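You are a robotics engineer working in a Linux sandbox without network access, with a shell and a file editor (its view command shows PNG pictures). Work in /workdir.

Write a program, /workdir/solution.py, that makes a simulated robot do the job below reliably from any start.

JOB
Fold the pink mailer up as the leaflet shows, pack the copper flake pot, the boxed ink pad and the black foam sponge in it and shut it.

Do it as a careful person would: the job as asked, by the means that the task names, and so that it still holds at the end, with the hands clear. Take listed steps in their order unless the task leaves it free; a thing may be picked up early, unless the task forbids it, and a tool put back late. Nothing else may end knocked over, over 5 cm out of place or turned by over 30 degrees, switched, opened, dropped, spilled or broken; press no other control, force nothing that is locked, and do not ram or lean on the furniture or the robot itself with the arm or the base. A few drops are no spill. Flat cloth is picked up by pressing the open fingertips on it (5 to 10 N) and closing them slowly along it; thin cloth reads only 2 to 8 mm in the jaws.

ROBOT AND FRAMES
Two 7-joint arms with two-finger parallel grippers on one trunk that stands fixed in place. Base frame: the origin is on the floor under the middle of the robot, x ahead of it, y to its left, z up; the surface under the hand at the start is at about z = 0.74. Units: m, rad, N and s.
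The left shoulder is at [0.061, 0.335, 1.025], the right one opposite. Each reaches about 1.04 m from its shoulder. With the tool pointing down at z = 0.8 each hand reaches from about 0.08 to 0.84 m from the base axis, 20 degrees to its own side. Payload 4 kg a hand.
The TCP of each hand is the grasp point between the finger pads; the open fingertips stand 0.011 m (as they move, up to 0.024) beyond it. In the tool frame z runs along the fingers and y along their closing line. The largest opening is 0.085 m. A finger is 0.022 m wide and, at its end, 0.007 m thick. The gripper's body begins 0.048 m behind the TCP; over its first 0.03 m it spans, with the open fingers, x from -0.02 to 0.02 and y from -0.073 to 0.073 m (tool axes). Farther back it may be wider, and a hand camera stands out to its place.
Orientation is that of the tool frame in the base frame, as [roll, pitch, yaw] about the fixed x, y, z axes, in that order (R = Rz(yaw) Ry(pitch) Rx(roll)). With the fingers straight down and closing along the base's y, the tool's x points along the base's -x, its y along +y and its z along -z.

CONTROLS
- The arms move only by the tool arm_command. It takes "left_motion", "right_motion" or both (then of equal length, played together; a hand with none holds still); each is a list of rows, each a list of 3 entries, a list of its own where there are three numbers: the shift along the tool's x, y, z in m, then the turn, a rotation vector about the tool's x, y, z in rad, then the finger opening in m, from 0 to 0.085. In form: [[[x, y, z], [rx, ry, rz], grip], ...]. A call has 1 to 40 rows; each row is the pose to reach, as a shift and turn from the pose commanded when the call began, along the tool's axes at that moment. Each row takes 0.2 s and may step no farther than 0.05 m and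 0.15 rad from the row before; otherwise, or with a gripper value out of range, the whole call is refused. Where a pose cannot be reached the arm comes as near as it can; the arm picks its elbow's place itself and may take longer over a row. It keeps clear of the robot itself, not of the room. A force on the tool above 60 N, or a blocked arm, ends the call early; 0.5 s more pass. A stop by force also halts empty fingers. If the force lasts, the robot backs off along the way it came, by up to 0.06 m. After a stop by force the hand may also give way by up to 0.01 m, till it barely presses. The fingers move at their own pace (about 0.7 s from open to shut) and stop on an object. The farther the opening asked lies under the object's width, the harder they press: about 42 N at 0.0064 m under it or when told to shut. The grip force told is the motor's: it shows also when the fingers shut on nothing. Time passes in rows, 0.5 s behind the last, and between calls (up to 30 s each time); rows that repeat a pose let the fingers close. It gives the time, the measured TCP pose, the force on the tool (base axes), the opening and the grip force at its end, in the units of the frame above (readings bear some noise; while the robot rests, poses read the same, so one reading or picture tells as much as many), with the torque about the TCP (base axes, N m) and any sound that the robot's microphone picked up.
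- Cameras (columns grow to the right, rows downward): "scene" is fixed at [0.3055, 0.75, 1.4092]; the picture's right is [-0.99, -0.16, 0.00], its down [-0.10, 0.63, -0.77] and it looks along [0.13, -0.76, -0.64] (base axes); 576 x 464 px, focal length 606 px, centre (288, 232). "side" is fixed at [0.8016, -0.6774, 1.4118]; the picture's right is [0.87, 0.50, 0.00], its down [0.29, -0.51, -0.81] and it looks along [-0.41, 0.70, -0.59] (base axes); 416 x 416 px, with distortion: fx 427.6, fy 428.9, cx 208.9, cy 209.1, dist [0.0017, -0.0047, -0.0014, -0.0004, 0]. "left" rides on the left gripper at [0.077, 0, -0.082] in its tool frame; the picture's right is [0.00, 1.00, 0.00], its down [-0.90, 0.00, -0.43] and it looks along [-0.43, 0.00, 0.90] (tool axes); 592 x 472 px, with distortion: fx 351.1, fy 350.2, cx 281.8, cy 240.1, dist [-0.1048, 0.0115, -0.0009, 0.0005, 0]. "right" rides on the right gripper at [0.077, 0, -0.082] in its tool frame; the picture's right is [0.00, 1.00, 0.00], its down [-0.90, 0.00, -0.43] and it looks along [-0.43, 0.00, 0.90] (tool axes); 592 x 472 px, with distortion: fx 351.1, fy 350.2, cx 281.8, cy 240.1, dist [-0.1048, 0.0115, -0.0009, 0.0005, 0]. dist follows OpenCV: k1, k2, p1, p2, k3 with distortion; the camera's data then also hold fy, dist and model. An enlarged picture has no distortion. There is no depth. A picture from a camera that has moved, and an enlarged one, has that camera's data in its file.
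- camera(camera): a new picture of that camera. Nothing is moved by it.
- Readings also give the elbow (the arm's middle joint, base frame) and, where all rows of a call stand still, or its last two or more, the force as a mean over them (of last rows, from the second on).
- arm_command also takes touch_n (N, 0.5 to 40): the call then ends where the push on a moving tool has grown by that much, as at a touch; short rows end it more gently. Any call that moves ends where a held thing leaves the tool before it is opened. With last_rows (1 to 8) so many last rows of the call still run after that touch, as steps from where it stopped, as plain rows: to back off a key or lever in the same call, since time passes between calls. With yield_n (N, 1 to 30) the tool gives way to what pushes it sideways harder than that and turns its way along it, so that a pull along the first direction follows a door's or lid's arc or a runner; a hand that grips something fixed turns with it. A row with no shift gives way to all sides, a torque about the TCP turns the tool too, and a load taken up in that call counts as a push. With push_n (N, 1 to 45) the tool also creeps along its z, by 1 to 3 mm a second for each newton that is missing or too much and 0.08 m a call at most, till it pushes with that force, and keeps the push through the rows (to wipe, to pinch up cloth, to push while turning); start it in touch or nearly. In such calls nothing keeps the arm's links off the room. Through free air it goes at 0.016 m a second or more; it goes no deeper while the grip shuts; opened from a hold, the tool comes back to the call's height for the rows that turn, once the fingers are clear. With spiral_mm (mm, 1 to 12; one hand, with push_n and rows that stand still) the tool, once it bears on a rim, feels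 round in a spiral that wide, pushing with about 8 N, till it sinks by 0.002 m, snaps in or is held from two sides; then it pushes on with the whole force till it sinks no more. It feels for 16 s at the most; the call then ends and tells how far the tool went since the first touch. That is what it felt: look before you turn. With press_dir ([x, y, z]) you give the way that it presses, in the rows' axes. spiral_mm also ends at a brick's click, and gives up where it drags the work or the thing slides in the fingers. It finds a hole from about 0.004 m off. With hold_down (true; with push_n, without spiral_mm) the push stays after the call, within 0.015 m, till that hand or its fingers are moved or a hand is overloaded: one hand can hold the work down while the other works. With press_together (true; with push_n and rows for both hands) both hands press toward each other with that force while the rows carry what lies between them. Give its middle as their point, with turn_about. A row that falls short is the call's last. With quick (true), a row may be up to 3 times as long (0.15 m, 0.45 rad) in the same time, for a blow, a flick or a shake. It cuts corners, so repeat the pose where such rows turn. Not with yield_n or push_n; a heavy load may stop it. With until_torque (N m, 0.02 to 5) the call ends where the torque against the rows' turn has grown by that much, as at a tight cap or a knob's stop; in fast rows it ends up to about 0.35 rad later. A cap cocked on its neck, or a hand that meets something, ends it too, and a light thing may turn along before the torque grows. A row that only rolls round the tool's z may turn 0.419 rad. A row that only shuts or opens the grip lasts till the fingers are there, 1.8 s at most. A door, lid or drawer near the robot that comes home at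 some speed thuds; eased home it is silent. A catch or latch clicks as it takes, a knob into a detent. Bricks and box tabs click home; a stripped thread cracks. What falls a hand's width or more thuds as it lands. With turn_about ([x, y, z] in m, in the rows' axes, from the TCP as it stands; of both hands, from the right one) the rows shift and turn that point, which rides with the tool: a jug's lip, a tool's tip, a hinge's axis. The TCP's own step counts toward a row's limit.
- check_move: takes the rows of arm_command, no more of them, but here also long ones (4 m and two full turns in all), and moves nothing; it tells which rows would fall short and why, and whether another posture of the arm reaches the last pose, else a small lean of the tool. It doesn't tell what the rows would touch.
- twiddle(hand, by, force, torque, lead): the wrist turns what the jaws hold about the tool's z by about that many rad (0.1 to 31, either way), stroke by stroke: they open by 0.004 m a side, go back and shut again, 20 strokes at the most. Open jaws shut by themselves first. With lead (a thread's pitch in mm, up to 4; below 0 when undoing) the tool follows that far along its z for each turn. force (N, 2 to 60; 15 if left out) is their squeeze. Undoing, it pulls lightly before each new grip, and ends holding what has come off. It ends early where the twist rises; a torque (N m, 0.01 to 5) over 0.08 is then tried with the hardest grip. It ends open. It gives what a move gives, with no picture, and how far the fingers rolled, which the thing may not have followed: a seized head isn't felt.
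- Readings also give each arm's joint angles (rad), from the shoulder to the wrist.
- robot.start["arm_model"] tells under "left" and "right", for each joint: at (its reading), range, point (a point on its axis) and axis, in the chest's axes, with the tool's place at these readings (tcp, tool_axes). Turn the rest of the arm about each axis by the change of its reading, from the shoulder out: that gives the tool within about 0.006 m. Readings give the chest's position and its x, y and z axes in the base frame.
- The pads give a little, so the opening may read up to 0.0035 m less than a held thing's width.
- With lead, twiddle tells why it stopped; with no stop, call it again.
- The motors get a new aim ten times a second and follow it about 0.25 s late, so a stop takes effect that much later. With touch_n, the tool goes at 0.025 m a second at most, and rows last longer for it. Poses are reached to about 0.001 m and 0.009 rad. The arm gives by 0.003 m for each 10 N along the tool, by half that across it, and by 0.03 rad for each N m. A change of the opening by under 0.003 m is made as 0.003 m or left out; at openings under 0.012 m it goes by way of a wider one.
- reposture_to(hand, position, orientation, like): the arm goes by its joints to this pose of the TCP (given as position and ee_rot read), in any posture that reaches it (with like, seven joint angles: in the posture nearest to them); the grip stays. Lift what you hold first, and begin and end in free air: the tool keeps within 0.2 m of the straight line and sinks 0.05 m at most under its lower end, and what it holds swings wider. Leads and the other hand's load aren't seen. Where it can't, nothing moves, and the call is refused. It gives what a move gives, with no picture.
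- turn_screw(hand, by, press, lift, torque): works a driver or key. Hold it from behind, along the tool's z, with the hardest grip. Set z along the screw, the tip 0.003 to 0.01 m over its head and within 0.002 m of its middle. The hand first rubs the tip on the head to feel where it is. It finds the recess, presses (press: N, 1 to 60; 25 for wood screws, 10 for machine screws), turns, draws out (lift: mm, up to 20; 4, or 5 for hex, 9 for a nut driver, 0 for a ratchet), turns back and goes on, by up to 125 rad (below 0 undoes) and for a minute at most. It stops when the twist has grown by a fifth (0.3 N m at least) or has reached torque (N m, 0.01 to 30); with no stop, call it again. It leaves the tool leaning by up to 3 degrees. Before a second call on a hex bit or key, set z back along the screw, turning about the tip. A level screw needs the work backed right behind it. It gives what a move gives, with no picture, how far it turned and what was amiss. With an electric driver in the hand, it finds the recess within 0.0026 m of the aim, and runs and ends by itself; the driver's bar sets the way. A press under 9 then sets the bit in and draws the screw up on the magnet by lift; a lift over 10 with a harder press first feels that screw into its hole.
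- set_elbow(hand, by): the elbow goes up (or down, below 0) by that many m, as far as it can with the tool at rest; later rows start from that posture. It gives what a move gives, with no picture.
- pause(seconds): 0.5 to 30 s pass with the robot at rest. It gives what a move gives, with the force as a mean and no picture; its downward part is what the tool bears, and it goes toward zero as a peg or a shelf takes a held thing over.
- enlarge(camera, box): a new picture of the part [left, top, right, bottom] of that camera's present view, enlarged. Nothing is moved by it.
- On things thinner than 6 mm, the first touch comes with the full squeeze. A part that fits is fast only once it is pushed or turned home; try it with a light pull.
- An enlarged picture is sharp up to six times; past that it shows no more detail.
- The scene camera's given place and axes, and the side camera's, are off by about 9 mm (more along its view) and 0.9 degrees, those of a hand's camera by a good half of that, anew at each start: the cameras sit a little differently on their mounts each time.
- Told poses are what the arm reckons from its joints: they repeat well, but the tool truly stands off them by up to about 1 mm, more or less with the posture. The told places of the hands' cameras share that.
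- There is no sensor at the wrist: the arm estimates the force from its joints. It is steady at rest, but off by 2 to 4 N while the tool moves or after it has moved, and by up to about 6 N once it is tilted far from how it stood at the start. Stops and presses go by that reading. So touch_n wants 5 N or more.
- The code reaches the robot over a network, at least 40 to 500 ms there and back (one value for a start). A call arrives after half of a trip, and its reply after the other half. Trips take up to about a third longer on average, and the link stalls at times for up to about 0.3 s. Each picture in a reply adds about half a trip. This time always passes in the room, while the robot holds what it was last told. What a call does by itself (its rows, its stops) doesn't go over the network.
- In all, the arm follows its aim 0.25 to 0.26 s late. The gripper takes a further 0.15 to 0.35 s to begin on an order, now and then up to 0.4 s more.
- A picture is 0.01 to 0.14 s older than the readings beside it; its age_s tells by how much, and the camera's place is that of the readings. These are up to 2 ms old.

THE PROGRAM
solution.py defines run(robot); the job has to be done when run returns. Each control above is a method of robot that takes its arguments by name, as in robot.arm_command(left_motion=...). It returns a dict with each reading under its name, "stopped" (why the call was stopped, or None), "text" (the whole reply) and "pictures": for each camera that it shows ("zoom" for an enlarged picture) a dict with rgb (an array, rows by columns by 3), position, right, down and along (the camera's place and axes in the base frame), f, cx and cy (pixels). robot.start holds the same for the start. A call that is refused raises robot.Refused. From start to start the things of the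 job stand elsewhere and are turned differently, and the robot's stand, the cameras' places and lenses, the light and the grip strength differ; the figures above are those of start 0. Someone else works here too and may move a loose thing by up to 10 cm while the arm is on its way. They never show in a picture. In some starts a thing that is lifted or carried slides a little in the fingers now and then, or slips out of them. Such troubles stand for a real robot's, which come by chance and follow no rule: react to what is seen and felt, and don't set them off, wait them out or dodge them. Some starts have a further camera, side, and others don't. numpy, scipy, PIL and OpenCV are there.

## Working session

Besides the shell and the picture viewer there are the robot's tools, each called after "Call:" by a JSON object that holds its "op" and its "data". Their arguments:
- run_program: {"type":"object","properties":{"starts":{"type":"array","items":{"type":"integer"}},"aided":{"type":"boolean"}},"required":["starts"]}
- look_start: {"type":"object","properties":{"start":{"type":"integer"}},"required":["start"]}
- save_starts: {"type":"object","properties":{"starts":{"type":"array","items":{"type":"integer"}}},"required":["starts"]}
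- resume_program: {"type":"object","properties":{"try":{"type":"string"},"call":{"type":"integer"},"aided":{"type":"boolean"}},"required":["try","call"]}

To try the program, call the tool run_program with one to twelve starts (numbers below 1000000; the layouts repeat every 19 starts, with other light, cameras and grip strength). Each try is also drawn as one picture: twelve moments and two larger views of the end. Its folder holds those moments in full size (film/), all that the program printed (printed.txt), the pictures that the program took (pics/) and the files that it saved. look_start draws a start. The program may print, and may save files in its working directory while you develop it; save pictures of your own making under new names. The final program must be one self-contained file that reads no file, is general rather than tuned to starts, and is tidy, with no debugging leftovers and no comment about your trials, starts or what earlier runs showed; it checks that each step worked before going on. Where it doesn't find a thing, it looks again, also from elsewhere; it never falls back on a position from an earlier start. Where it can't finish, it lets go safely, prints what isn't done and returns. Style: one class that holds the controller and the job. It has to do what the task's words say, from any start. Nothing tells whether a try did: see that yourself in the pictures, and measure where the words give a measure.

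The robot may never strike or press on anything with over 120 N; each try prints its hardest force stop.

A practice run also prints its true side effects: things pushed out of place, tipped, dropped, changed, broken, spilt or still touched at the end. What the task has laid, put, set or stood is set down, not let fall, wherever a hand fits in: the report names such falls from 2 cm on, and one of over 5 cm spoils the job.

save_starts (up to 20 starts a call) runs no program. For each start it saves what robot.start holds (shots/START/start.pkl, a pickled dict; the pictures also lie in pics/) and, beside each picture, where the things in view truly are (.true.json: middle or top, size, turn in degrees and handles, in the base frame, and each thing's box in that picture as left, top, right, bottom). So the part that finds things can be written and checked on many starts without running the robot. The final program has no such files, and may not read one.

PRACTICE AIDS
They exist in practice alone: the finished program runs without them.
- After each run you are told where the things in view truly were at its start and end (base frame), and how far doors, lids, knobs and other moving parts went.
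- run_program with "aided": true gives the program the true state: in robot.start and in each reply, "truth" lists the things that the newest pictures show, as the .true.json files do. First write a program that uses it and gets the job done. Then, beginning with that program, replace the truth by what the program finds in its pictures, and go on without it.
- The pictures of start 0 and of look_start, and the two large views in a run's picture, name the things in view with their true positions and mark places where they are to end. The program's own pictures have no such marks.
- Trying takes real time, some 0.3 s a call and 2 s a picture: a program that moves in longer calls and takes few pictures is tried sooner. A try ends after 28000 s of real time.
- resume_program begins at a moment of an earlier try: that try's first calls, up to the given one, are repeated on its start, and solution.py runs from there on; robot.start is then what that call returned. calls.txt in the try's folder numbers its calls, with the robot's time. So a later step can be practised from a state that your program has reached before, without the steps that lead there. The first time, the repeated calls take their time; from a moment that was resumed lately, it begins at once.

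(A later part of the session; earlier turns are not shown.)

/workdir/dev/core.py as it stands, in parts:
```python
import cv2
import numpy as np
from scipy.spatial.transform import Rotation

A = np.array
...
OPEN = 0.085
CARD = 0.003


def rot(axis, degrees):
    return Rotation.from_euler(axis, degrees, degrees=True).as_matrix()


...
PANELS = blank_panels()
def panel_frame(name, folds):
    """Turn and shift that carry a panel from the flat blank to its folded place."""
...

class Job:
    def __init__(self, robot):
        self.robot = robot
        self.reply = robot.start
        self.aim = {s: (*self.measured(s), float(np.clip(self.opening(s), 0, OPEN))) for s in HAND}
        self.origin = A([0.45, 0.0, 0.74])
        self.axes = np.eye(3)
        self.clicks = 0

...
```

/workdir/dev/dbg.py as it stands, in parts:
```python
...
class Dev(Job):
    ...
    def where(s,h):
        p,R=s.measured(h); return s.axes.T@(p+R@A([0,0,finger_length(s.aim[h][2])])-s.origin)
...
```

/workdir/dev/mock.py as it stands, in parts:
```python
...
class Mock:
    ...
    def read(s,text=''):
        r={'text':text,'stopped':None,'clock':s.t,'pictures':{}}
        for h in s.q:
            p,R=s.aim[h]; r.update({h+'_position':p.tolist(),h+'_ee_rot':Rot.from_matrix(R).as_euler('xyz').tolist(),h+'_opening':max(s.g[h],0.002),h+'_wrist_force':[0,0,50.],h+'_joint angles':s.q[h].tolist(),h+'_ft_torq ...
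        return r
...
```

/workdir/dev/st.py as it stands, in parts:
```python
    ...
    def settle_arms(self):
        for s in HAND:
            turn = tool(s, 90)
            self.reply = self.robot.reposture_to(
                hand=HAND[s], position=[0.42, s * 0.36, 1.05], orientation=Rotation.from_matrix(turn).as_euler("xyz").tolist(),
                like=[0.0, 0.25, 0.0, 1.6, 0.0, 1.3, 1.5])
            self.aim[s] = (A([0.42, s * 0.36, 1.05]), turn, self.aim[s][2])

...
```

Call:
{"op": "run_program", "data": {"starts": [0,3,7,14,10,16], "aided": true}}

```text
start 0: the program ran to its end; ended at 84 s after 35 calls; force stops 0; side effects: none; picture: runs/047_start0/film.png
truly, at the start (base frame, m): pink mailer middle [0.384, -0.021, 0.741], turned -110.0 degrees; copper flake pot middle [0.349, 0.314, 0.756], turned 162.0 degrees; pink mailer inside top [0.388, -0.022, 0.743], turned -110.0 degrees; boxed ink pad middle [0.294, -0.332, 0.751], turned 137.0 degrees; black foam sponge middle [0.456, -0.274, 0.749]; pink mailer left outer wall middle [0.427, 0.097, 0.741], turned to -0.0 degrees (shut 90.0, open 0.0); pink mailer left wall top middle [0.439, 0.13, 0.741], turned to 0.0 degrees (shut 90.0, open 0.0); pink mailer left inner wall middle [0.451, 0.162, 0.741], turned to 0.0 degrees (shut 90.0, open 0.0); pink mailer left back ear middle [0.505, 0.058, 0.741], turned to 0.0 degrees (shut 90.0, open 0.0); pink mailer left front ear middle [0.342, 0.117, 0.741], turned to -0.0 degrees (shut 90.0, open 0.0); pink mailer back wall middle [0.467, -0.051, 0.741], turned to -0.0 degrees (shut 90.0, open 0.0); pink mailer left lid wing middle [0.584, 0.018, 0.741], turned to 0.0 degrees (shut 90.0, open 0.0); pink mailer right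 lid wing middle [0.512, -0.179, 0.741], turned to 0.0 degrees (shut 90.0, open 0.0); pink mailer front wall middle [0.302, 0.01, 0.741], turned to 0.0 degrees (shut 90.0, open 0.0); pink mailer right back ear middle [0.426, -0.158, 0.741], turned to 0.0 degrees (shut 90.0, open 0.0); pink mailer lid middle [0.548, -0.08, 0.741], turned to -0.0 degrees (shut 90.0, open 0.0)
truly, at the end (base frame, m): pink mailer middle [0.384, -0.021, 0.741], turned -110.0 degrees; copper flake pot middle [0.349, 0.314, 0.756], turned 162.0 degrees; pink mailer inside top [0.388, -0.022, 0.743], turned -110.0 degrees; boxed ink pad middle [0.294, -0.332, 0.751], turned 137.0 degrees; black foam sponge middle [0.456, -0.274, 0.749]; pink mailer right inner wall middle [0.317, -0.203, 0.741], turned to 0.0 degrees (shut 90.0, open 0.0); pink mailer left inner wall middle [0.451, 0.162, 0.741], turned to 0.0 degrees (shut 90.0, open 0.0); pink mailer right back ear middle [0.426, -0.158, 0.741], turned to 0.0 degrees (shut 90.0, open 0.0); pink mailer right lid wing middle [0.512, -0.179, 0.741], turned to 0.0 degrees (shut 90.0, open 0.0); pink mailer right wall top middle [0.329, -0.171, 0.741], turned to 0.0 degrees (shut 90.0, open 0.0); pink mailer left wall top middle [0.439, 0.13, 0.741], turned to 0.0 degrees (shut 90.0, open 0.0); pink mailer right outer wall middle [0.341, -0.138, 0.741], turned to -0.0 degrees (shut 90.0, open 0.0); pink mailer left front ear middle [0.342, 0.117, 0.741], turned to -0.0 degrees (shut 90.0, open 0.0); pink mailer left outer wall middle [0.427, 0.097, 0.741], turned to -0.0 degrees (shut 90.0, open 0.0); pink mailer right front ear middle [0.263, -0.099, 0.741], turned to -0.0 degrees (shut 90.0, open 0.0); pink mailer lid middle [0.548, -0.08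, 0.741], turned to -0.0 degrees (shut 90.0, open 0.0)
truly, parts that move: pink mailer left outer wall turns from 90 (shut) to 0 (open) degrees: -0 at the start, -0 to -0 on the way, -0 at the end; pink mailer left wall top turns from 90 (shut) to 0 (open) degrees: 0 at the start, 0 to 0 on the way, 0 at the end; pink mailer left inner wall turns from 90 (shut) to 0 (open) degrees: 0 at the start, 0 to 0 on the way, 0 at the end; pink mailer left back ear turns from 90 (shut) to 0 (open) degrees: 0 at the start, 0 to 0 on the way, 0 at the end; pink mailer left front ear turns from 90 (shut) to 0 (open) degrees: -0 at the start, -0 to -0 on the way, -0 at the end; pink mailer back wall turns from 90 (shut) to 0 (open) degrees: -0 at the start, -0 to -0 on the way, -0 at the end; pink mailer left lid wing turns from 90 (shut) to 0 (open) degrees: 0 at the start, 0 to 0 on the way, 0 at the end; pink mailer right lid wing turns from 90 (shut) to 0 (open) degrees: 0 at the start, 0 to 0 on the way, 0 at the end

start 3: the program ran to its end; ended at 84 s after 35 calls; force stops 0; side effects: none; picture: runs/047_start3/film.png
truly, at the start (base frame, m): pink mailer middle [0.559, 0.118, 0.741], turned -58.0 degrees; copper flake pot middle [0.495, 0.442, 0.756], turned -146.0 degrees; pink mailer inside top [0.562, 0.12, 0.743], turned -58.0 degrees; boxed ink pad middle [0.51, -0.199, 0.751], turned 105.0 degrees; black foam sponge middle [0.592, -0.24, 0.749]; pink mailer left inner wall middle [0.457, 0.283, 0.741], turned to 0.0 degrees (shut 90.0, open 0.0); pink mailer left back ear middle [0.572, 0.261, 0.741], turned to 0.0 degrees (shut 90.0, open 0.0); pink mailer left wall top middle [0.475, 0.254, 0.741], turned to 0.0 degrees (shut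 90.0, open 0.0); pink mailer left outer wall middle [0.493, 0.224, 0.741], turned to -0.0 degrees (shut 90.0, open 0.0); pink mailer left lid wing middle [0.652, 0.299, 0.741], turned to 0.0 degrees (shut 90.0, open 0.0); pink mailer left front ear middle [0.425, 0.17, 0.741], turned to -0.0 degrees (shut 90.0, open 0.0); pink mailer back wall middle [0.634, 0.164, 0.741], turned to -0.0 degrees (shut 90.0, open 0.0); pink mailer right front ear middle [0.545, -0.025, 0.741], turned to -0.0 degrees (shut 90.0, open 0.0); pink mailer lid middle [0.707, 0.21, 0.741], turned to -0.0 degrees (shut 90.0, open 0.0); pink mailer right inner wall middle [0.661, -0.047, 0.741], turned to 0.0 degrees (shut 90.0, open 0.0); pink mailer right wall top middle [0.643, -0.018, 0.741], turned to 0.0 degrees (shut 90.0, open 0.0)
truly, at the end (base frame, m): pink mailer middle [0.559, 0.118, 0.741], turned -58.0 degrees; copper flake pot middle [0.495, 0.442, 0.756], turned -146.0 degrees; pink mailer inside top [0.562, 0.12, 0.743], turned -58.0 degrees; boxed ink pad middle [0.51, -0.199, 0.751], turned 105.0 degrees; black foam sponge middle [0.592, -0.24, 0.749]; pink mailer left inner wall middle [0.457, 0.283, 0.741], turned to 0.0 degrees (shut 90.0, open 0.0); pink mailer left wall top middle [0.475, 0.254, 0.741], turned to 0.0 degrees (shut 90.0, open 0.0); pink mailer left outer wall middle [0.493, 0.224, 0.741], turned to -0.0 degrees (shut 90.0, open 0.0); pink mailer left back ear middle [0.572, 0.261, 0.741], turned to 0.0 degrees (shut 90.0, open 0.0); pink mailer left front ear middle [0.425, 0.17, 0.741], turned to -0.0 degrees (shut 90.0, open 0.0); pink mailer left lid wing middle [0.652, 0.299, 0.741], turned to 0.0 degrees (shut 90.0, open 0.0); pink mailer back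 wall middle [0.634, 0.164, 0.741], turned to -0.0 degrees (shut 90.0, open 0.0); pink mailer front wall middle [0.484, 0.072, 0.741], turned to 0.0 degrees (shut 90.0, open 0.0); pink mailer lid middle [0.707, 0.21, 0.741], turned to -0.0 degrees (shut 90.0, open 0.0)
truly, parts that move: pink mailer left inner wall turns from 90 (shut) to 0 (open) degrees: 0 at the start, 0 to 0 on the way, 0 at the end; pink mailer left back ear turns from 90 (shut) to 0 (open) degrees: 0 at the start, 0 to 0 on the way, 0 at the end; pink mailer left wall top turns from 90 (shut) to 0 (open) degrees: 0 at the start, 0 to 0 on the way, 0 at the end; pink mailer left outer wall turns from 90 (shut) to 0 (open) degrees: -0 at the start, -0 to -0 on the way, -0 at the end; pink mailer left lid wing turns from 90 (shut) to 0 (open) degrees: 0 at the start, 0 to 0 on the way, 0 at the end; pink mailer left front ear turns from 90 (shut) to 0 (open) degrees: -0 at the start, -0 to -0 on the way, -0 at the end; pink mailer back wall turns from 90 (shut) to 0 (open) degrees: -0 at the start, -0 to -0 on the way, -0 at the end; pink mailer right front ear turns from 90 (shut) to 0 (open) degrees: -0 at the start, -0 to -0 on the way, -0 at the end

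start 7: the program ran to its end; ended at 72 s after 35 calls; force stops 0; side effects: none; picture: runs/047_start7/film.png
truly, at the start (base frame, m): pink mailer middle [0.531, -0.001, 0.741], turned 111.0 degrees; copper flake pot middle [0.393, 0.274, 0.756], turned -165.0 degrees; pink mailer inside top [0.528, -0.002, 0.743], turned 111.0 degrees; boxed ink pad middle [0.404, -0.306, 0.751], turned -76.0 degrees; black foam sponge middle [0.489, -0.265, 0.749]; pink mailer right inner wall middle [0.463, 0.181, 0.741], turned to 0.0 degrees (shut 90.0, open 0.0); pink mailer right wall top middle [0.475, 0.149, 0.741], turned to 0.0 degrees (shut 90.0, open 0.0); pink mailer right outer wall middle [0.487, 0.116, 0.741], turned to -0.0 degrees (shut 90.0, open 0.0); pink mailer right front ear middle [0.572, 0.137, 0.741], turned to -0.0 degrees (shut 90.0, open 0.0); pink mailer right back ear middle [0.41, 0.076, 0.741], turned to 0.0 degrees (shut 90.0, open 0.0); pink mailer front wall middle [0.613, 0.03, 0.741], turned to 0.0 degrees (shut 90.0, open 0.0); pink mailer left lid wing middle [0.405, -0.161, 0.741], turned to 0.0 degrees (shut 90.0, open 0.0); pink mailer left back ear middle [0.491, -0.139, 0.741], turned to 0.0 degrees (shut 90.0, open 0.0); pink mailer left inner wall middle [0.6, -0.182, 0.741], turned to 0.0 degrees (shut 90.0, open 0.0); pink mailer left wall top middle [0.588, -0.15, 0.741], turned to 0.0 degrees (shut 90.0, open 0.0); pink mailer back wall middle [0.449, -0.032, 0.741], turned to -0.0 degrees (shut 90.0, open 0.0)
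truly, at the end (base frame, m): pink mailer middle [0.531, -0.001, 0.741], turned 111.0 degrees; copper flake pot middle [0.393, 0.274, 0.756], turned -165.0 degrees; pink mailer inside top [0.528, -0.002, 0.743], turned 111.0 degrees; boxed ink pad middle [0.404, -0.306, 0.751], turned -76.0 degrees; black foam sponge middle [0.489, -0.265, 0.749]; pink mailer right inner wall middle [0.463, 0.181, 0.741], turned to 0.0 degrees (shut 90.0, open 0.0); pink mailer left lid wing middle [0.405, -0.161, 0.741], turned to 0.0 degrees (shut 90.0, open 0.0); pink mailer right wall top middle [0.475, 0.149, 0.741], turned to 0.0 degrees (shut 90.0, open 0.0); pink mailer left back ear middle [0.491, -0.139, 0.741], turned to 0.0 degrees (shut 90.0, open 0.0); pink mailer right outer wall middle [0.487, 0.116, 0.741], turned to -0.0 degrees (shut 90.0, open 0.0); pink mailer left inner wall middle [0.6, -0.182, 0.741], turned to 0.0 degrees (shut 90.0, open 0.0); pink mailer right front ear middle [0.572, 0.137, 0.741], turned to -0.0 degrees (shut 90.0, open 0.0); pink mailer left wall top middle [0.588, -0.15, 0.741], turned to 0.0 degrees (shut 90.0, open 0.0); pink mailer right back ear middle [0.41, 0.076, 0.741], turned to 0.0 degrees (shut 90.0, open 0.0); pink mailer left outer wall middle [0.575, -0.118, 0.741], turned to -0.0 degrees (shut 90.0, open 0.0); pink mailer tuck flap middle [0.291, -0.091, 0.741], turned to -0.0 degrees (shut 90.0, open 0.0)
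truly, parts that move: pink mailer right inner wall turns from 90 (shut) to 0 (open) degrees: 0 at the start, 0 to 0 on the way, 0 at the end; pink mailer right wall top turns from 90 (shut) to 0 (open) degrees: 0 at the start, 0 to 0 on the way, 0 at the end; pink mailer right outer wall turns from 90 (shut) to 0 (open) degrees: -0 at the start, -0 to -0 on the way, -0 at the end; pink mailer right front ear turns from 90 (shut) to 0 (open) degrees: -0 at the start, -0 to -0 on the way, -0 at the end; pink mailer right back ear turns from 90 (shut) to 0 (open) degrees: 0 at the start, 0 to 0 on the way, 0 at the end; pink mailer front wall turns from 90 (shut) to 0 (open) degrees: 0 at the start, 0 to 0 on the way, 0 at the end; pink mailer left lid wing turns from 90 (shut) to 0 (open) degrees: 0 at the start, 0 to 0 on the way, 0 at the end; pink mailer left back ear turns from 90 (shut) to 0 (open) degrees: 0 at the start, 0 to 0 on the way, 0 at the end

start 14: the program ran to its end; ended at 77 s after 35 calls; force stops 0; side effects: none; picture: runs/047_start14/film.png
truly, at the start (base frame, m): pink mailer middle [0.566, 0.035, 0.741], turned -29.0 degrees; copper flake pot middle [0.468, 0.332, 0.756], turned -164.0 degrees; pink mailer inside top [0.568, 0.039, 0.743], turned -29.0 degrees; boxed ink pad middle [0.493, -0.274, 0.751], turned -66.0 degrees; black foam sponge middle [0.595, -0.34, 0.749]; pink mailer left back ear middle [0.508, 0.167, 0.741], turned to 0.0 degrees (shut 90.0, open 0.0); pink mailer left lid wing middle [0.56, 0.239, 0.741], turned to 0.0 degrees (shut 90.0, open 0.0); pink mailer left wall top middle [0.427, 0.114, 0.741], turned to 0.0 degrees (shut 90.0, open 0.0); pink mailer left outer wall middle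 [0.457, 0.097, 0.741], turned to -0.0 degrees (shut 90.0, open 0.0); pink mailer left inner wall middle [0.397, 0.131, 0.741], turned to 0.0 degrees (shut 90.0, open 0.0); pink mailer back wall middle [0.609, 0.112, 0.741], turned to -0.0 degrees (shut 90.0, open 0.0); pink mailer lid middle [0.652, 0.187, 0.741], turned to -0.0 degrees (shut 90.0, open 0.0); pink mailer right front ear middle [0.623, -0.097, 0.741], turned to -0.0 degrees (shut 90.0, open 0.0); pink mailer tuck flap middle [0.692, 0.259, 0.741], turned to -0.0 degrees (shut 90.0, open 0.0); pink mailer left front ear middle [0.423, 0.017, 0.741], turned to -0.0 degrees (shut 90.0, open 0.0); pink mailer front wall middle [0.523, -0.041, 0.741], turned to 0.0 degrees (shut 90.0, open 0.0)
truly, at the end (base frame, m): pink mailer middle [0.566, 0.035, 0.741], turned -29.0 degrees; copper flake pot middle [0.468, 0.332, 0.756], turned -164.0 degrees; pink mailer inside top [0.568, 0.039, 0.743], turned -29.0 degrees; boxed ink pad middle [0.493, -0.274, 0.751], turned -66.0 degrees; black foam sponge middle [0.595, -0.34, 0.749]; pink mailer left lid wing middle [0.56, 0.239, 0.741], turned to 0.0 degrees (shut 90.0, open 0.0); pink mailer left back ear middle [0.508, 0.167, 0.741], turned to 0.0 degrees (shut 90.0, open 0.0); pink mailer left inner wall middle [0.397, 0.131, 0.741], turned to 0.0 degrees (shut 90.0, open 0.0); pink mailer left wall top middle [0.427, 0.114, 0.741], turned to 0.0 degrees (shut 90.0, open 0.0); pink mailer left outer wall middle [0.457, 0.097, 0.741], turned to -0.0 degrees (shut 90.0, open 0.0); pink mailer lid middle [0.652, 0.187, 0.741], turned to -0.0 degrees (shut 90.0, open 0.0); pink mailer tuck flap middle [0.692, 0.259, 0.741], turned to -0.0 degrees (shut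 90.0, open 0.0); pink mailer back wall middle [0.609, 0.112, 0.741], turned to -0.0 degrees (shut 90.0, open 0.0); pink mailer right front ear middle [0.623, -0.097, 0.741], turned to -0.0 degrees (shut 90.0, open 0.0); pink mailer front wall middle [0.523, -0.041, 0.741], turned to 0.0 degrees (shut 90.0, open 0.0); pink mailer left front ear middle [0.423, 0.017, 0.741], turned to -0.0 degrees (shut 90.0, open 0.0)
truly, parts that move: pink mailer left back ear turns from 90 (shut) to 0 (open) degrees: 0 at the start, 0 to 0 on the way, 0 at the end; pink mailer left lid wing turns from 90 (shut) to 0 (open) degrees: 0 at the start, 0 to 0 on the way, 0 at the end; pink mailer left wall top turns from 90 (shut) to 0 (open) degrees: 0 at the start, 0 to 0 on the way, 0 at the end; pink mailer left outer wall turns from 90 (shut) to 0 (open) degrees: -0 at the start, -0 to -0 on the way, -0 at the end; pink mailer left inner wall turns from 90 (shut) to 0 (open) degrees: 0 at the start, 0 to 0 on the way, 0 at the end; pink mailer back wall turns from 90 (shut) to 0 (open) degrees: -0 at the start, -0 to -0 on the way, -0 at the end; pink mailer lid turns from 90 (shut) to 0 (open) degrees: -0 at the start, -0 to -0 on the way, -0 at the end; pink mailer right front ear turns from 90 (shut) to 0 (open) degrees: -0 at the start, -0 to -0 on the way, -0 at the end

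start 10: the program ran to its end; ended at 83 s after 35 calls; force stops 0; side effects: none; picture: runs/047_start10/film.png
truly, at the start (base frame, m): pink mailer middle [0.35, -0.038, 0.741], turned -82.0 degrees; copper flake pot middle [0.37, 0.272, 0.756], turned -156.0 degrees; pink mailer inside top [0.354, -0.037, 0.743], turned -82.0 degrees; boxed ink pad middle [0.333, -0.406, 0.751], turned -105.0 degrees; black foam sponge middle [0.418, -0.358, 0.749]; pink mailer left back ear middle [0.419, 0.088, 0.741], turned to 0.0 degrees (shut 90.0, open 0.0); pink mailer back wall middle [0.437, -0.025, 0.741], turned to -0.0 degrees (shut 90.0, open 0.0); pink mailer left lid wing middle [0.508, 0.091, 0.741], turned to 0.0 degrees (shut 90.0, open 0.0); pink mailer lid middle [0.523, -0.013, 0.741], turned to -0.0 degrees (shut 90.0, open 0.0); pink mailer left outer wall middle [0.332, 0.086, 0.741], turned to -0.0 degrees (shut 90.0, open 0.0); pink mailer tuck flap middle [0.604, -0.001, 0.741], turned to -0.0 degrees (shut 90.0, open 0.0); pink mailer left wall top middle [0.327, 0.12, 0.741], turned to 0.0 degrees (shut 90.0, open 0.0); pink mailer left inner wall middle [0.322, 0.154, 0.741], turned to 0.0 degrees (shut 90.0, open 0.0); pink mailer right lid wing middle [0.538, -0.117, 0.741], turned to 0.0 degrees (shut 90.0, open 0.0); pink mailer right back ear middle [0.452, -0.139, 0.741], turned to 0.0 degrees (shut 90.0, open 0.0); pink mailer left front ear middle [0.248, 0.064, 0.741], turned to -0.0 degrees (shut 90.0, open 0.0)
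truly, at the end (base frame, m): pink mailer middle [0.35, -0.038, 0.741], turned -82.0 degrees; copper flake pot middle [0.37, 0.272, 0.756], turned -156.0 degrees; pink mailer inside top [0.354, -0.037, 0.743], turned -82.0 degrees; boxed ink pad middle [0.333, -0.406, 0.751], turned -105.0 degrees; black foam sponge middle [0.418, -0.358, 0.749]; pink mailer right inner wall middle [0.377, -0.23, 0.741], turned to 0.0 degrees (shut 90.0, open 0.0); pink mailer right wall top middle [0.372, -0.196, 0.741], turned to 0.0 degrees (shut 90.0, open 0.0); pink mailer right outer wall middle [0.368, -0.162, 0.741], turned to -0.0 degrees (shut 90.0, open 0.0); pink mailer right back ear middle [0.452, -0.139, 0.741], turned to 0.0 degrees (shut 90.0, open 0.0); pink mailer left inner wall middle [0.322, 0.154, 0.741], turned to 0.0 degrees (shut 90.0, open 0.0); pink mailer right front ear middle [0.28, -0.164, 0.741], turned to -0.0 degrees (shut 90.0, open 0.0); pink mailer left wall top middle [0.327, 0.12, 0.741], turned to 0.0 degrees (shut 90.0, open 0.0); pink mailer right lid wing middle [0.538, -0.117, 0.741], turned to 0.0 degrees (shut 90.0, open 0.0); pink mailer left back ear middle [0.419, 0.088, 0.741], turned to 0.0 degrees (shut 90.0, open 0.0); pink mailer left lid wing middle [0.508, 0.091, 0.741], turned to 0.0 degrees (shut 90.0, open 0.0); pink mailer left outer wall middle [0.332, 0.086, 0.741], turned to -0.0 degrees (shut 90.0, open 0.0)
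truly, parts that move: pink mailer left back ear turns from 90 (shut) to 0 (open) degrees: 0 at the start, 0 to 0 on the way, 0 at the end; pink mailer back wall turns from 90 (shut) to 0 (open) degrees: -0 at the start, -0 to -0 on the way, -0 at the end; pink mailer left lid wing turns from 90 (shut) to 0 (open) degrees: 0 at the start, 0 to 0 on the way, 0 at the end; pink mailer lid turns from 90 (shut) to 0 (open) degrees: -0 at the start, -0 to -0 on the way, -0 at the end; pink mailer left outer wall turns from 90 (shut) to 0 (open) degrees: -0 at the start, -0 to -0 on the way, -0 at the end; pink mailer tuck flap turns from 90 (shut) to 0 (open) degrees: -0 at the start, -0 to -0 on the way, -0 at the end; pink mailer left wall top turns from 90 (shut) to 0 (open) degrees: 0 at the start, 0 to 0 on the way, 0 at the end; pink mailer left inner wall turns from 90 (shut) to 0 (open) degrees: 0 at the start, 0 to 0 on the way, 0 at the end

start 16: the program ran to its end; ended at 80 s after 35 calls; force stops 0; side effects: none; picture: runs/047_start16/film.png
truly, at the start (base frame, m): pink mailer middle [0.541, 0.041, 0.741], turned -110.0 degrees; copper flake pot middle [0.52, 0.337, 0.756], turned 46.0 degrees; pink mailer inside top [0.545, 0.04, 0.743], turned -110.0 degrees; boxed ink pad middle [0.438, -0.241, 0.751], turned -169.0 degrees; black foam sponge middle [0.608, -0.259, 0.749]; pink mailer right inner wall middle [0.475, -0.141, 0.741], turned to 0.0 degrees (shut 90.0, open 0.0); pink mailer right wall top middle [0.487, -0.109, 0.741], turned to 0.0 degrees (shut 90.0, open 0.0); pink mailer right outer wall middle [0.499, -0.076, 0.741], turned to -0.0 degrees (shut 90.0, open 0.0); pink mailer right back ear middle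 [0.584, -0.096, 0.741], turned to 0.0 degrees (shut 90.0, open 0.0); pink mailer left front ear middle [0.499, 0.179, 0.741], turned to -0.0 degrees (shut 90.0, open 0.0); pink mailer left wall top middle [0.596, 0.191, 0.741], turned to 0.0 degrees (shut 90.0, open 0.0); pink mailer left inner wall middle [0.608, 0.224, 0.741], turned to 0.0 degrees (shut 90.0, open 0.0); pink mailer left outer wall middle [0.584, 0.159, 0.741], turned to -0.0 degrees (shut 90.0, open 0.0); pink mailer right lid wing middle [0.67, -0.117, 0.741], turned to 0.0 degrees (shut 90.0, open 0.0); pink mailer right front ear middle [0.421, -0.037, 0.741], turned to -0.0 degrees (shut 90.0, open 0.0); pink mailer front wall middle [0.459, 0.071, 0.741], turned to 0.0 degrees (shut 90.0, open 0.0)
truly, at the end (base frame, m): pink mailer middle [0.541, 0.041, 0.741], turned -110.0 degrees; copper flake pot middle [0.52, 0.337, 0.756], turned 46.0 degrees; pink mailer inside top [0.545, 0.04, 0.743], turned -110.0 degrees; boxed ink pad middle [0.438, -0.241, 0.751], turned -169.0 degrees; black foam sponge middle [0.608, -0.259, 0.749]; pink mailer left front ear middle [0.499, 0.179, 0.741], turned to -0.0 degrees (shut 90.0, open 0.0); pink mailer right inner wall middle [0.475, -0.141, 0.741], turned to 0.0 degrees (shut 90.0, open 0.0); pink mailer left inner wall middle [0.608, 0.224, 0.741], turned to 0.0 degrees (shut 90.0, open 0.0); pink mailer left wall top middle [0.596, 0.191, 0.741], turned to 0.0 degrees (shut 90.0, open 0.0); pink mailer left outer wall middle [0.584, 0.159, 0.741], turned to -0.0 degrees (shut 90.0, open 0.0); pink mailer right wall top middle [0.487, -0.109, 0.741], turned to 0.0 degrees (shut 90.0, open 0.0); pink mailer front wall middle [0.459, 0.071,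 0.741], turned to 0.0 degrees (shut 90.0, open 0.0); pink mailer right outer wall middle [0.499, -0.076, 0.741], turned to -0.0 degrees (shut 90.0, open 0.0); pink mailer right back ear middle [0.584, -0.096, 0.741], turned to 0.0 degrees (shut 90.0, open 0.0); pink mailer right front ear middle [0.421, -0.037, 0.741], turned to -0.0 degrees (shut 90.0, open 0.0); pink mailer left back ear middle [0.662, 0.12, 0.741], turned to 0.0 degrees (shut 90.0, open 0.0)
truly, parts that move: pink mailer right inner wall turns from 90 (shut) to 0 (open) degrees: 0 at the start, 0 to 0 on the way, 0 at the end; pink mailer right wall top turns from 90 (shut) to 0 (open) degrees: 0 at the start, 0 to 0 on the way, 0 at the end; pink mailer right outer wall turns from 90 (shut) to 0 (open) degrees: -0 at the start, -0 to -0 on the way, -0 at the end; pink mailer right back ear turns from 90 (shut) to 0 (open) degrees: 0 at the start, 0 to 0 on the way, 0 at the end; pink mailer left front ear turns from 90 (shut) to 0 (open) degrees: -0 at the start, -0 to -0 on the way, -0 at the end; pink mailer left wall top turns from 90 (shut) to 0 (open) degrees: 0 at the start, 0 to 0 on the way, 0 at the end; pink mailer left inner wall turns from 90 (shut) to 0 (open) degrees: 0 at the start, 0 to 0 on the way, 0 at the end; pink mailer left outer wall turns from 90 (shut) to 0 (open) degrees: -0 at the start, -0 to -0 on the way, -0 at the end
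```

```bash
cd /workdir && cat > tmp/v1.py <<'E'
import pickle,numpy as np,cv2
from PIL import Image
S=pickle.load(open('runs/047_start3/snaps.pkl','rb'))
ims=[cv2.resize(s[2]['rgb'],(370,295),interpolation=cv2.INTER_AREA) for s in S[:8]]
Image.fromarray(np.vstack([np.hstack(ims[:4]),np.hstack(ims[4:])])).save('tmp/a.jpg',quality=85)
rows=[]
for n in (0,3,7,14,10,16):
    S=pickle.load(open(f'runs/047_start{n}/snaps.pkl','rb'))
    rows.append(np.hstack([cv2.resize(s[2]['rgb'][105:225,222:342],(200,200),interpolation=cv2.INTER_CUBIC) for s in S[8:]]))
Image.fromarray(np.vstack(rows)).save('tmp/b.jpg',quality=88)
E
python3 tmp/v1.py
```

```text
(no output)
```

View /workdir/tmp/a.jpg

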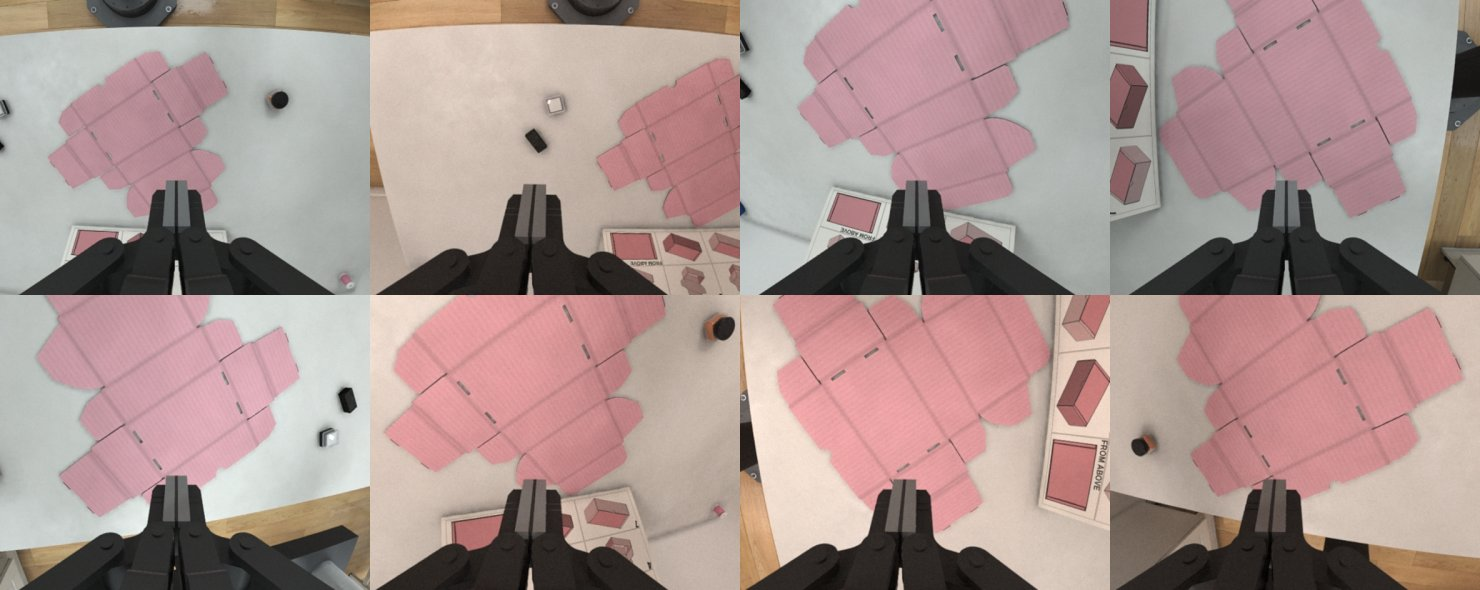

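View /workdir/tmp/b.jpg

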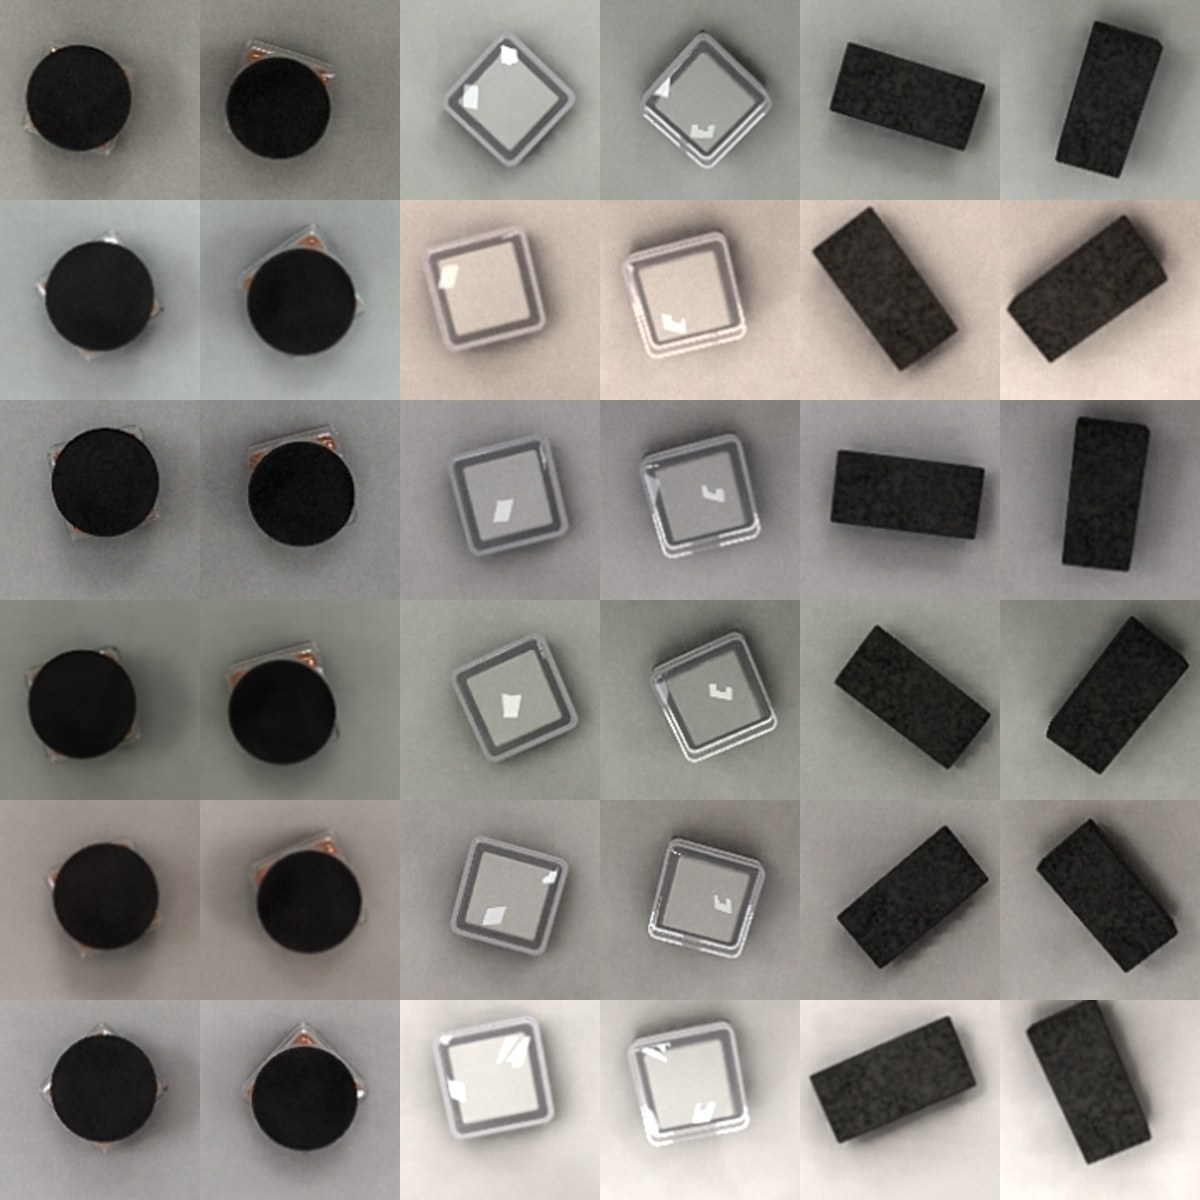

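```bash
cd /workdir && python3 - <<'E'
s=open('dev/core.py').read()
i=s.index('class Job:')
head,body=s[:i],s[i:]
head=head.replace("import numpy as np\n","import numpy as np\nfrom scipy.optimize import least_squares\n").replace("CARD = 0.003\n","CARD = 0.003\nTABLE = 0.74\n")
open('dev/head.py','w').write(head); open('dev/body.py','w').write(body)
E
cat > dev/vis.py <<'E'
SLABS = {name: A([[u, v, z] for z in (0, CARD) for u, v in panel[3]]) for name, panel in PANELS.items()}
SLAB_STARTS = np.cumsum([0] + [len(slab) for slab in SLABS.values()])


def mailer_corners(x, y, heading, folds):
    """The corners of all panels in the base frame, panel after panel."""
    frames = {name: panel_frame(name, folds) for name in SLABS}
    corners = np.vstack([slab @ frames[name][0].T + frames[name][1] for name, slab in SLABS.items()])
    return corners @ rot("z", heading).T + [x, y, TABLE]


def read_picture(picture):
    """A hand camera's picture, undistorted, as brightness and pinkness measured against the table's."""
    lens = A([[picture["f"], 0, picture["cx"]], [0, picture.get("fy", picture["f"]), picture["cy"]], [0, 0, 1]])
    rgb = cv2.undistort(picture["rgb"].astype(np.float32), lens, A(picture.get("dist", np.zeros(5)), float))
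    red, green, blue = np.log(cv2.GaussianBlur(rgb, (0, 0), 0.8) + 8).transpose(2, 0, 1)
    row, column = np.indices(red.shape)
    clear = (row - lens[1, 2]) / lens[1, 1] - 0.1 < 0.7 * np.maximum(np.abs(column - lens[0, 2]) / lens[0, 0] - 0.16, 0)
    light = (red + green + blue) / 3
    table = clear & (np.abs(red - green) < 0.2) & (light >= np.percentile(light[clear], 90) - 0.6)
    if not table.any():
        table = clear
    redness, yellowness, light = (layer - np.median(layer[table]) for layer in (red - green, green - blue, light))
    return {"pink": np.minimum(redness, redness - yellowness), "tint": np.hypot(redness, yellowness), "light": light,
            "clear": clear.astype(np.float32), "lens": lens, "place": A(picture["position"], float),
            "axes": np.c_[picture["right"], picture["down"], picture["along"]]}


def remounted(view, mount):
    """The view with its camera shifted and turned on its mount."""
    return dict(view, place=view["place"] + view["axes"] @ mount[:3], axes=view["axes"] @ cv2.Rodrigues(mount[3:])[0])


def project(view, points):
    rays = (points - view["place"]) @ view["axes"]
    return rays[..., :2] / np.maximum(rays[..., 2:], 1e-3) * np.diag(view["lens"])[:2] + view["lens"][:2, 2]


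def sample(view, layer, pixels):
    return cv2.remap(view[layer], pixels.astype(np.float32), None, cv2.INTER_LINEAR)


def plan(view, layer, corner, shape, cell, height=0.0):
    """A layer of the view laid out on a level plane; rows run along x from corner, columns along y."""
    grid = np.moveaxis(np.indices(shape), 0, -1) * cell + corner
    return sample(view, layer, project(view, np.dstack([grid, np.full(shape, TABLE + height)])))


def outline_points(pixels):
    """Points on the outline of the projected mailer: the two corners each lies between, how far along, its normal."""
    hulls = [first + cv2.convexHull(pixels[first:end].astype(np.float32), returnPoints=False).ravel()
             for first, end in zip(SLAB_STARTS, SLAB_STARTS[1:])]
    start, end = np.concatenate(hulls), np.concatenate([np.roll(hull, -1) for hull in hulls])
    span = pixels[end] - pixels[start]
    length = np.linalg.norm(span, axis=1) + 1e-9
    normal = span[:, ::-1] * [1, -1] / length[:, None]
    counts = np.minimum(length / 6, 60).astype(int)
    edge = np.repeat(np.arange(len(start)), counts)
    share = np.concatenate([(np.arange(count) + 0.5) / max(count, 1) for count in counts])
    points = pixels[start[edge]] + share[:, None] * span[edge]
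    free = np.ones(len(edge), bool)
    for gap in (0.3, 5):
        outside = (points + gap * normal[edge]) @ normal.T - (pixels[start] * normal).sum(1)
        free &= np.maximum.reduceat(outside, np.cumsum([0] + [len(hull) for hull in hulls[:-1]]), axis=1).min(1) > 0
    return start[edge[free]], end[edge[free]], share[free, None], normal[edge[free]]


def match_outline(view, corners, reach):
    """Pair the mailer's expected outline with the nearest pink edges, up to reach pixels away.

    Gives a function that tells how far other corners miss those edges, and how many points should have been seen.
    """
    start, end, share, normal = outline_points(project(view, corners))
    points = project(view, corners[start] + share * (corners[end] - corners[start]))
    offsets = np.arange(-reach - 3, reach + 4)
    rays = points[:, None] + offsets[:, None] * normal[:, None]
    pink, light, clear = (sample(view, layer, rays) for layer in ("pink", "light", "clear"))
    pink, usable = np.clip(pink, 0, 0.45), (clear > 0.99) & (light > -1.0)
    inner, outer = (pink[:, :-6] + pink[:, 1:-5] + pink[:, 2:-4]) / 3, (pink[:, 4:-2] + pink[:, 5:-1] + pink[:, 6:]) / 3
    step, usable = inner - outer, usable[:, 6:] & (clear[:, :-6] > 0.99)
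    merit = np.where(usable & (step > 0.14) & (outer < 0.16), step - 0.1 * np.abs(offsets[3:-3]) / reach, -1)
    row, best = np.arange(len(points)), merit[:, 1:-1].argmax(1) + 1
    before, peak, after = (step[row, best + k] for k in (-1, 0, 1))
    shift = best - reach + np.clip((after - before) / (2 * np.maximum(2 * peak - before - after, 1e-3)), -1, 1)
    found = merit[row, best] > 0

    def misses(moved):
        pixels = project(view, moved[start] + share * (moved[end] - moved[start]))
        return (((pixels - points) * normal).sum(1) - shift)[found]

    return misses, np.count_nonzero(usable[:, reach] | found)


def fit_outline(scene, values, spreads, reaches):
    """Adjust values until the outlines that scene(values) gives, as views and corners, lie on the pink edges.

    Gives the values and the share of the outline that was met.
    """
    guess = A(values, float)
    offsets = np.zeros(len(guess))
    for reach in reaches:
        matches = [match_outline(view, corners, reach) for view, corners in scene(guess + offsets * spreads)]
        scale = max(0.7, reach / 5)

        def errors(offsets):
            seen = scene(guess + offsets * spreads)
            miss = np.concatenate([match[0](view, corners) for match, (view, corners) in zip(matches, seen)])
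            return np.r_[0.4 * np.sign(miss) * np.sqrt(np.log1p((miss / scale) ** 2)), offsets]

        offsets = least_squares(errors, offsets, max_nfev=4).x
    values = guess + offsets * spreads
    met = sum(np.count_nonzero(np.abs(match[0](*seen)) < 2.5) for match, seen in zip(matches, scene(values)))
    return values, met / max(sum(match[1] for match in matches), 60)


def search_mailer(views, near, folds, headings):
    """The place and heading in which the mailer, so folded, covers most pink and least else."""
    cell, half, corner, shape = 0.006, 70, A([0.1, -0.5]), (130, 167)
    maps = [(np.where(plan(view, "pink", *frame) > 0.17, 1, -1) * plan(view, "clear", *frame)).astype(np.float32)
            for view in views for frame in [(corner - half * cell, np.add(shape, 2 * half), cell)]]
    best = (-np.inf,)
    for heading in headings:
        corners, scores = mailer_corners(*near, heading, folds), 0
        for view, seen in zip(views, maps):
            rays = corners - view["place"]
            shadow = view["place"][:2] + rays[:, :2] * (TABLE - view["place"][2]) / np.minimum(rays[:, 2:], -0.05)
            cells = np.round((shadow - near) / cell + half).astype(np.int32)[:, ::-1]
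            template = np.zeros((2 * half + 1,) * 2, np.float32)
            for first, end in zip(SLAB_STARTS, SLAB_STARTS[1:]):
                cv2.fillConvexPoly(template, cv2.convexHull(cells[first:end].copy()), 1.0)
            scores = scores + cv2.matchTemplate(seen, template, cv2.TM_CCORR)
        best = max(best, (scores.max(), *(corner + cell * A(np.unravel_index(scores.argmax(), shape))), heading))
    return best[1:]


E
python3 - <<'E'
s=open('/workdir/dev/vis.py').read()
s=s.replace("""    def misses(moved):
        pixels = project(view, moved""","""    def misses(view, moved):
        pixels = project(view, moved""").replace("tells how far other corners miss","tells how far a changed view and corners miss")
open('/workdir/dev/vis.py','w').write(s)
E
cat > dev/mk2.sh <<'E'
#!/bin/bash
cd /workdir; cat dev/head.py dev/vis.py dev/body.py dev/st.py dev/dbg.py dev/$1.py > solution.py; python3 -m py_compile solution.py
E
mv dev/core.py dev/core_old.py; dev/mk2.sh x3; cat > tmp/v2.py <<'E'
import sys,time,pickle; sys.path[:0]=['/workdir']; from solution import *
np.set_printoptions(suppress=True,precision=1,linewidth=170); M={}
for n in (0,3,7,14,10,16):
    S=pickle.load(open(f'runs/047_start{n}/snaps.pkl','rb')); T=S[2][3]['pink mailer']; t=time.time()
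    V=[(s[1],read_picture(s[2])) for s in S[:8]]
    p=search_mailer([v for _,v in V[:2]],A([0.5,0]),{},range(-90,270,5)); t1=time.time()
    def scene(x):
        c=mailer_corners(*x[:3],{}); return [(remounted(v,x[3:9] if s>0 else x[9:]),c) for s,v in V]
    x,q=fit_outline(scene,[*p,*[0]*12],A([.02,.02,5]+([.005]*3+[.01]*3)*2),(24,14,8,5,4)); M[n]=x
    print(n,np.round(p,3),'err',(x[:2]-T['centre'][:2])*1e3,round(x[2]-T['yaw']-90,2),'q',round(q,3),x[3:6]*1e3,np.degrees(x[6:9]),x[9:12]*1e3,np.degrees(x[12:]),'t %.1f %.1f'%(t1-t,time.time()-t1),'rms',[round(float(np.std(match_outline(v,c,4)[0](v,c))),2) for v,c in scene(x)])
    v,c=scene(x)[3]; pk=v['pink'][v['pink']>0.17]; print('   pink',np.percentile(pk,[5,50,95]).round(2)*100,'mean miss',np.mean([np.mean(match_outline(v,c,4)[0](v,c)) for v,c in scene(x)]).round(2))
pickle.dump(M,open('tmp/cal.pkl','wb'))
E
python3 tmp/v2.py
```

```text
0 [  0.4  -0.  -20. ] err [-0.5  0.9] 0.02 q 0.948 [ 5.2 -0.1 -8.2] [0.1 0.9 0.5] [-3.1  0.9  0.3] [0.6 0.1 0.2] t 0.4 0.4 rms [0.62, 0.6, 1.3, 0.55, 0.64, 0.76, 0.52, 1.07]
   pink [27. 29. 31.] mean miss -0.04
3 [ 0.6  0.1 30. ] err [-0.3 -1.2] -0.21 q 0.941 [ 0.4 -1.2  1.2] [-0.  -0.1  0.1] [ 5.3 -1.7  9.5] [-0.4 -0.  -0.6] t 0.4 0.4 rms [0.66, 0.55, 0.68, 0.81, 0.87, 0.81, 0.39, 0.68]
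   pink [26. 27. 34.] mean miss -0.04
7 [  0.5  -0.  200. ] err [-0.3  1.2] -0.32 q 0.914 [-0.6  2.2 -3.2] [-0.4  0.4 -0.5] [ 0.8 -1.5  6. ] [ 0.5 -0.1  0.2] t 0.3 0.4 rms [0.73, 0.61, 1.36, 0.68, 1.12, 1.5, 1.33, 1.4]
   pink [27. 29. 31.] mean miss 0.12
14 [ 0.6  0.  60. ] err [-0.1  1.7] -0.5 q 0.948 [ 5.  -2.8 -1.4] [ 0.4  0.3 -0.4] [-0.1 -2.2  2.8] [-0.1 -0.5 -0.2] t 0.3 0.4 rms [0.64, 0.73, 0.64, 0.9, 0.87, 0.59, 0.97, 0.47]
   pink [28. 29. 31.] mean miss -0.02
10 [ 0.3 -0.  10. ] err [-0.7  0. ] 0.07 q 0.94 [-2.4  0.1 -5.6] [ 0.2  0.2 -0.2] [ 0.3  0.5 -2.2] [ 0.1 -0.4 -0.3] t 0.3 0.4 rms [0.55, 0.64, 0.83, 0.46, 1.03, 1.01, 0.64, 0.85]
   pink [27. 29. 31.] mean miss -0.0
16 [  0.5   0.  -20. ] err [-0.7  0.7] -0.26 q 0.949 [ 0.7  1.5 -4.9] [-0.1 -0.2  0.1] [ 3.   3.3 11.2] [0.3 0.1 0.1] t 0.3 0.4 rms [0.49, 0.57, 1.09, 0.38, 0.68, 0.76, 0.5, 1.01]
   pink [25. 27. 28.] mean miss -0.02
```

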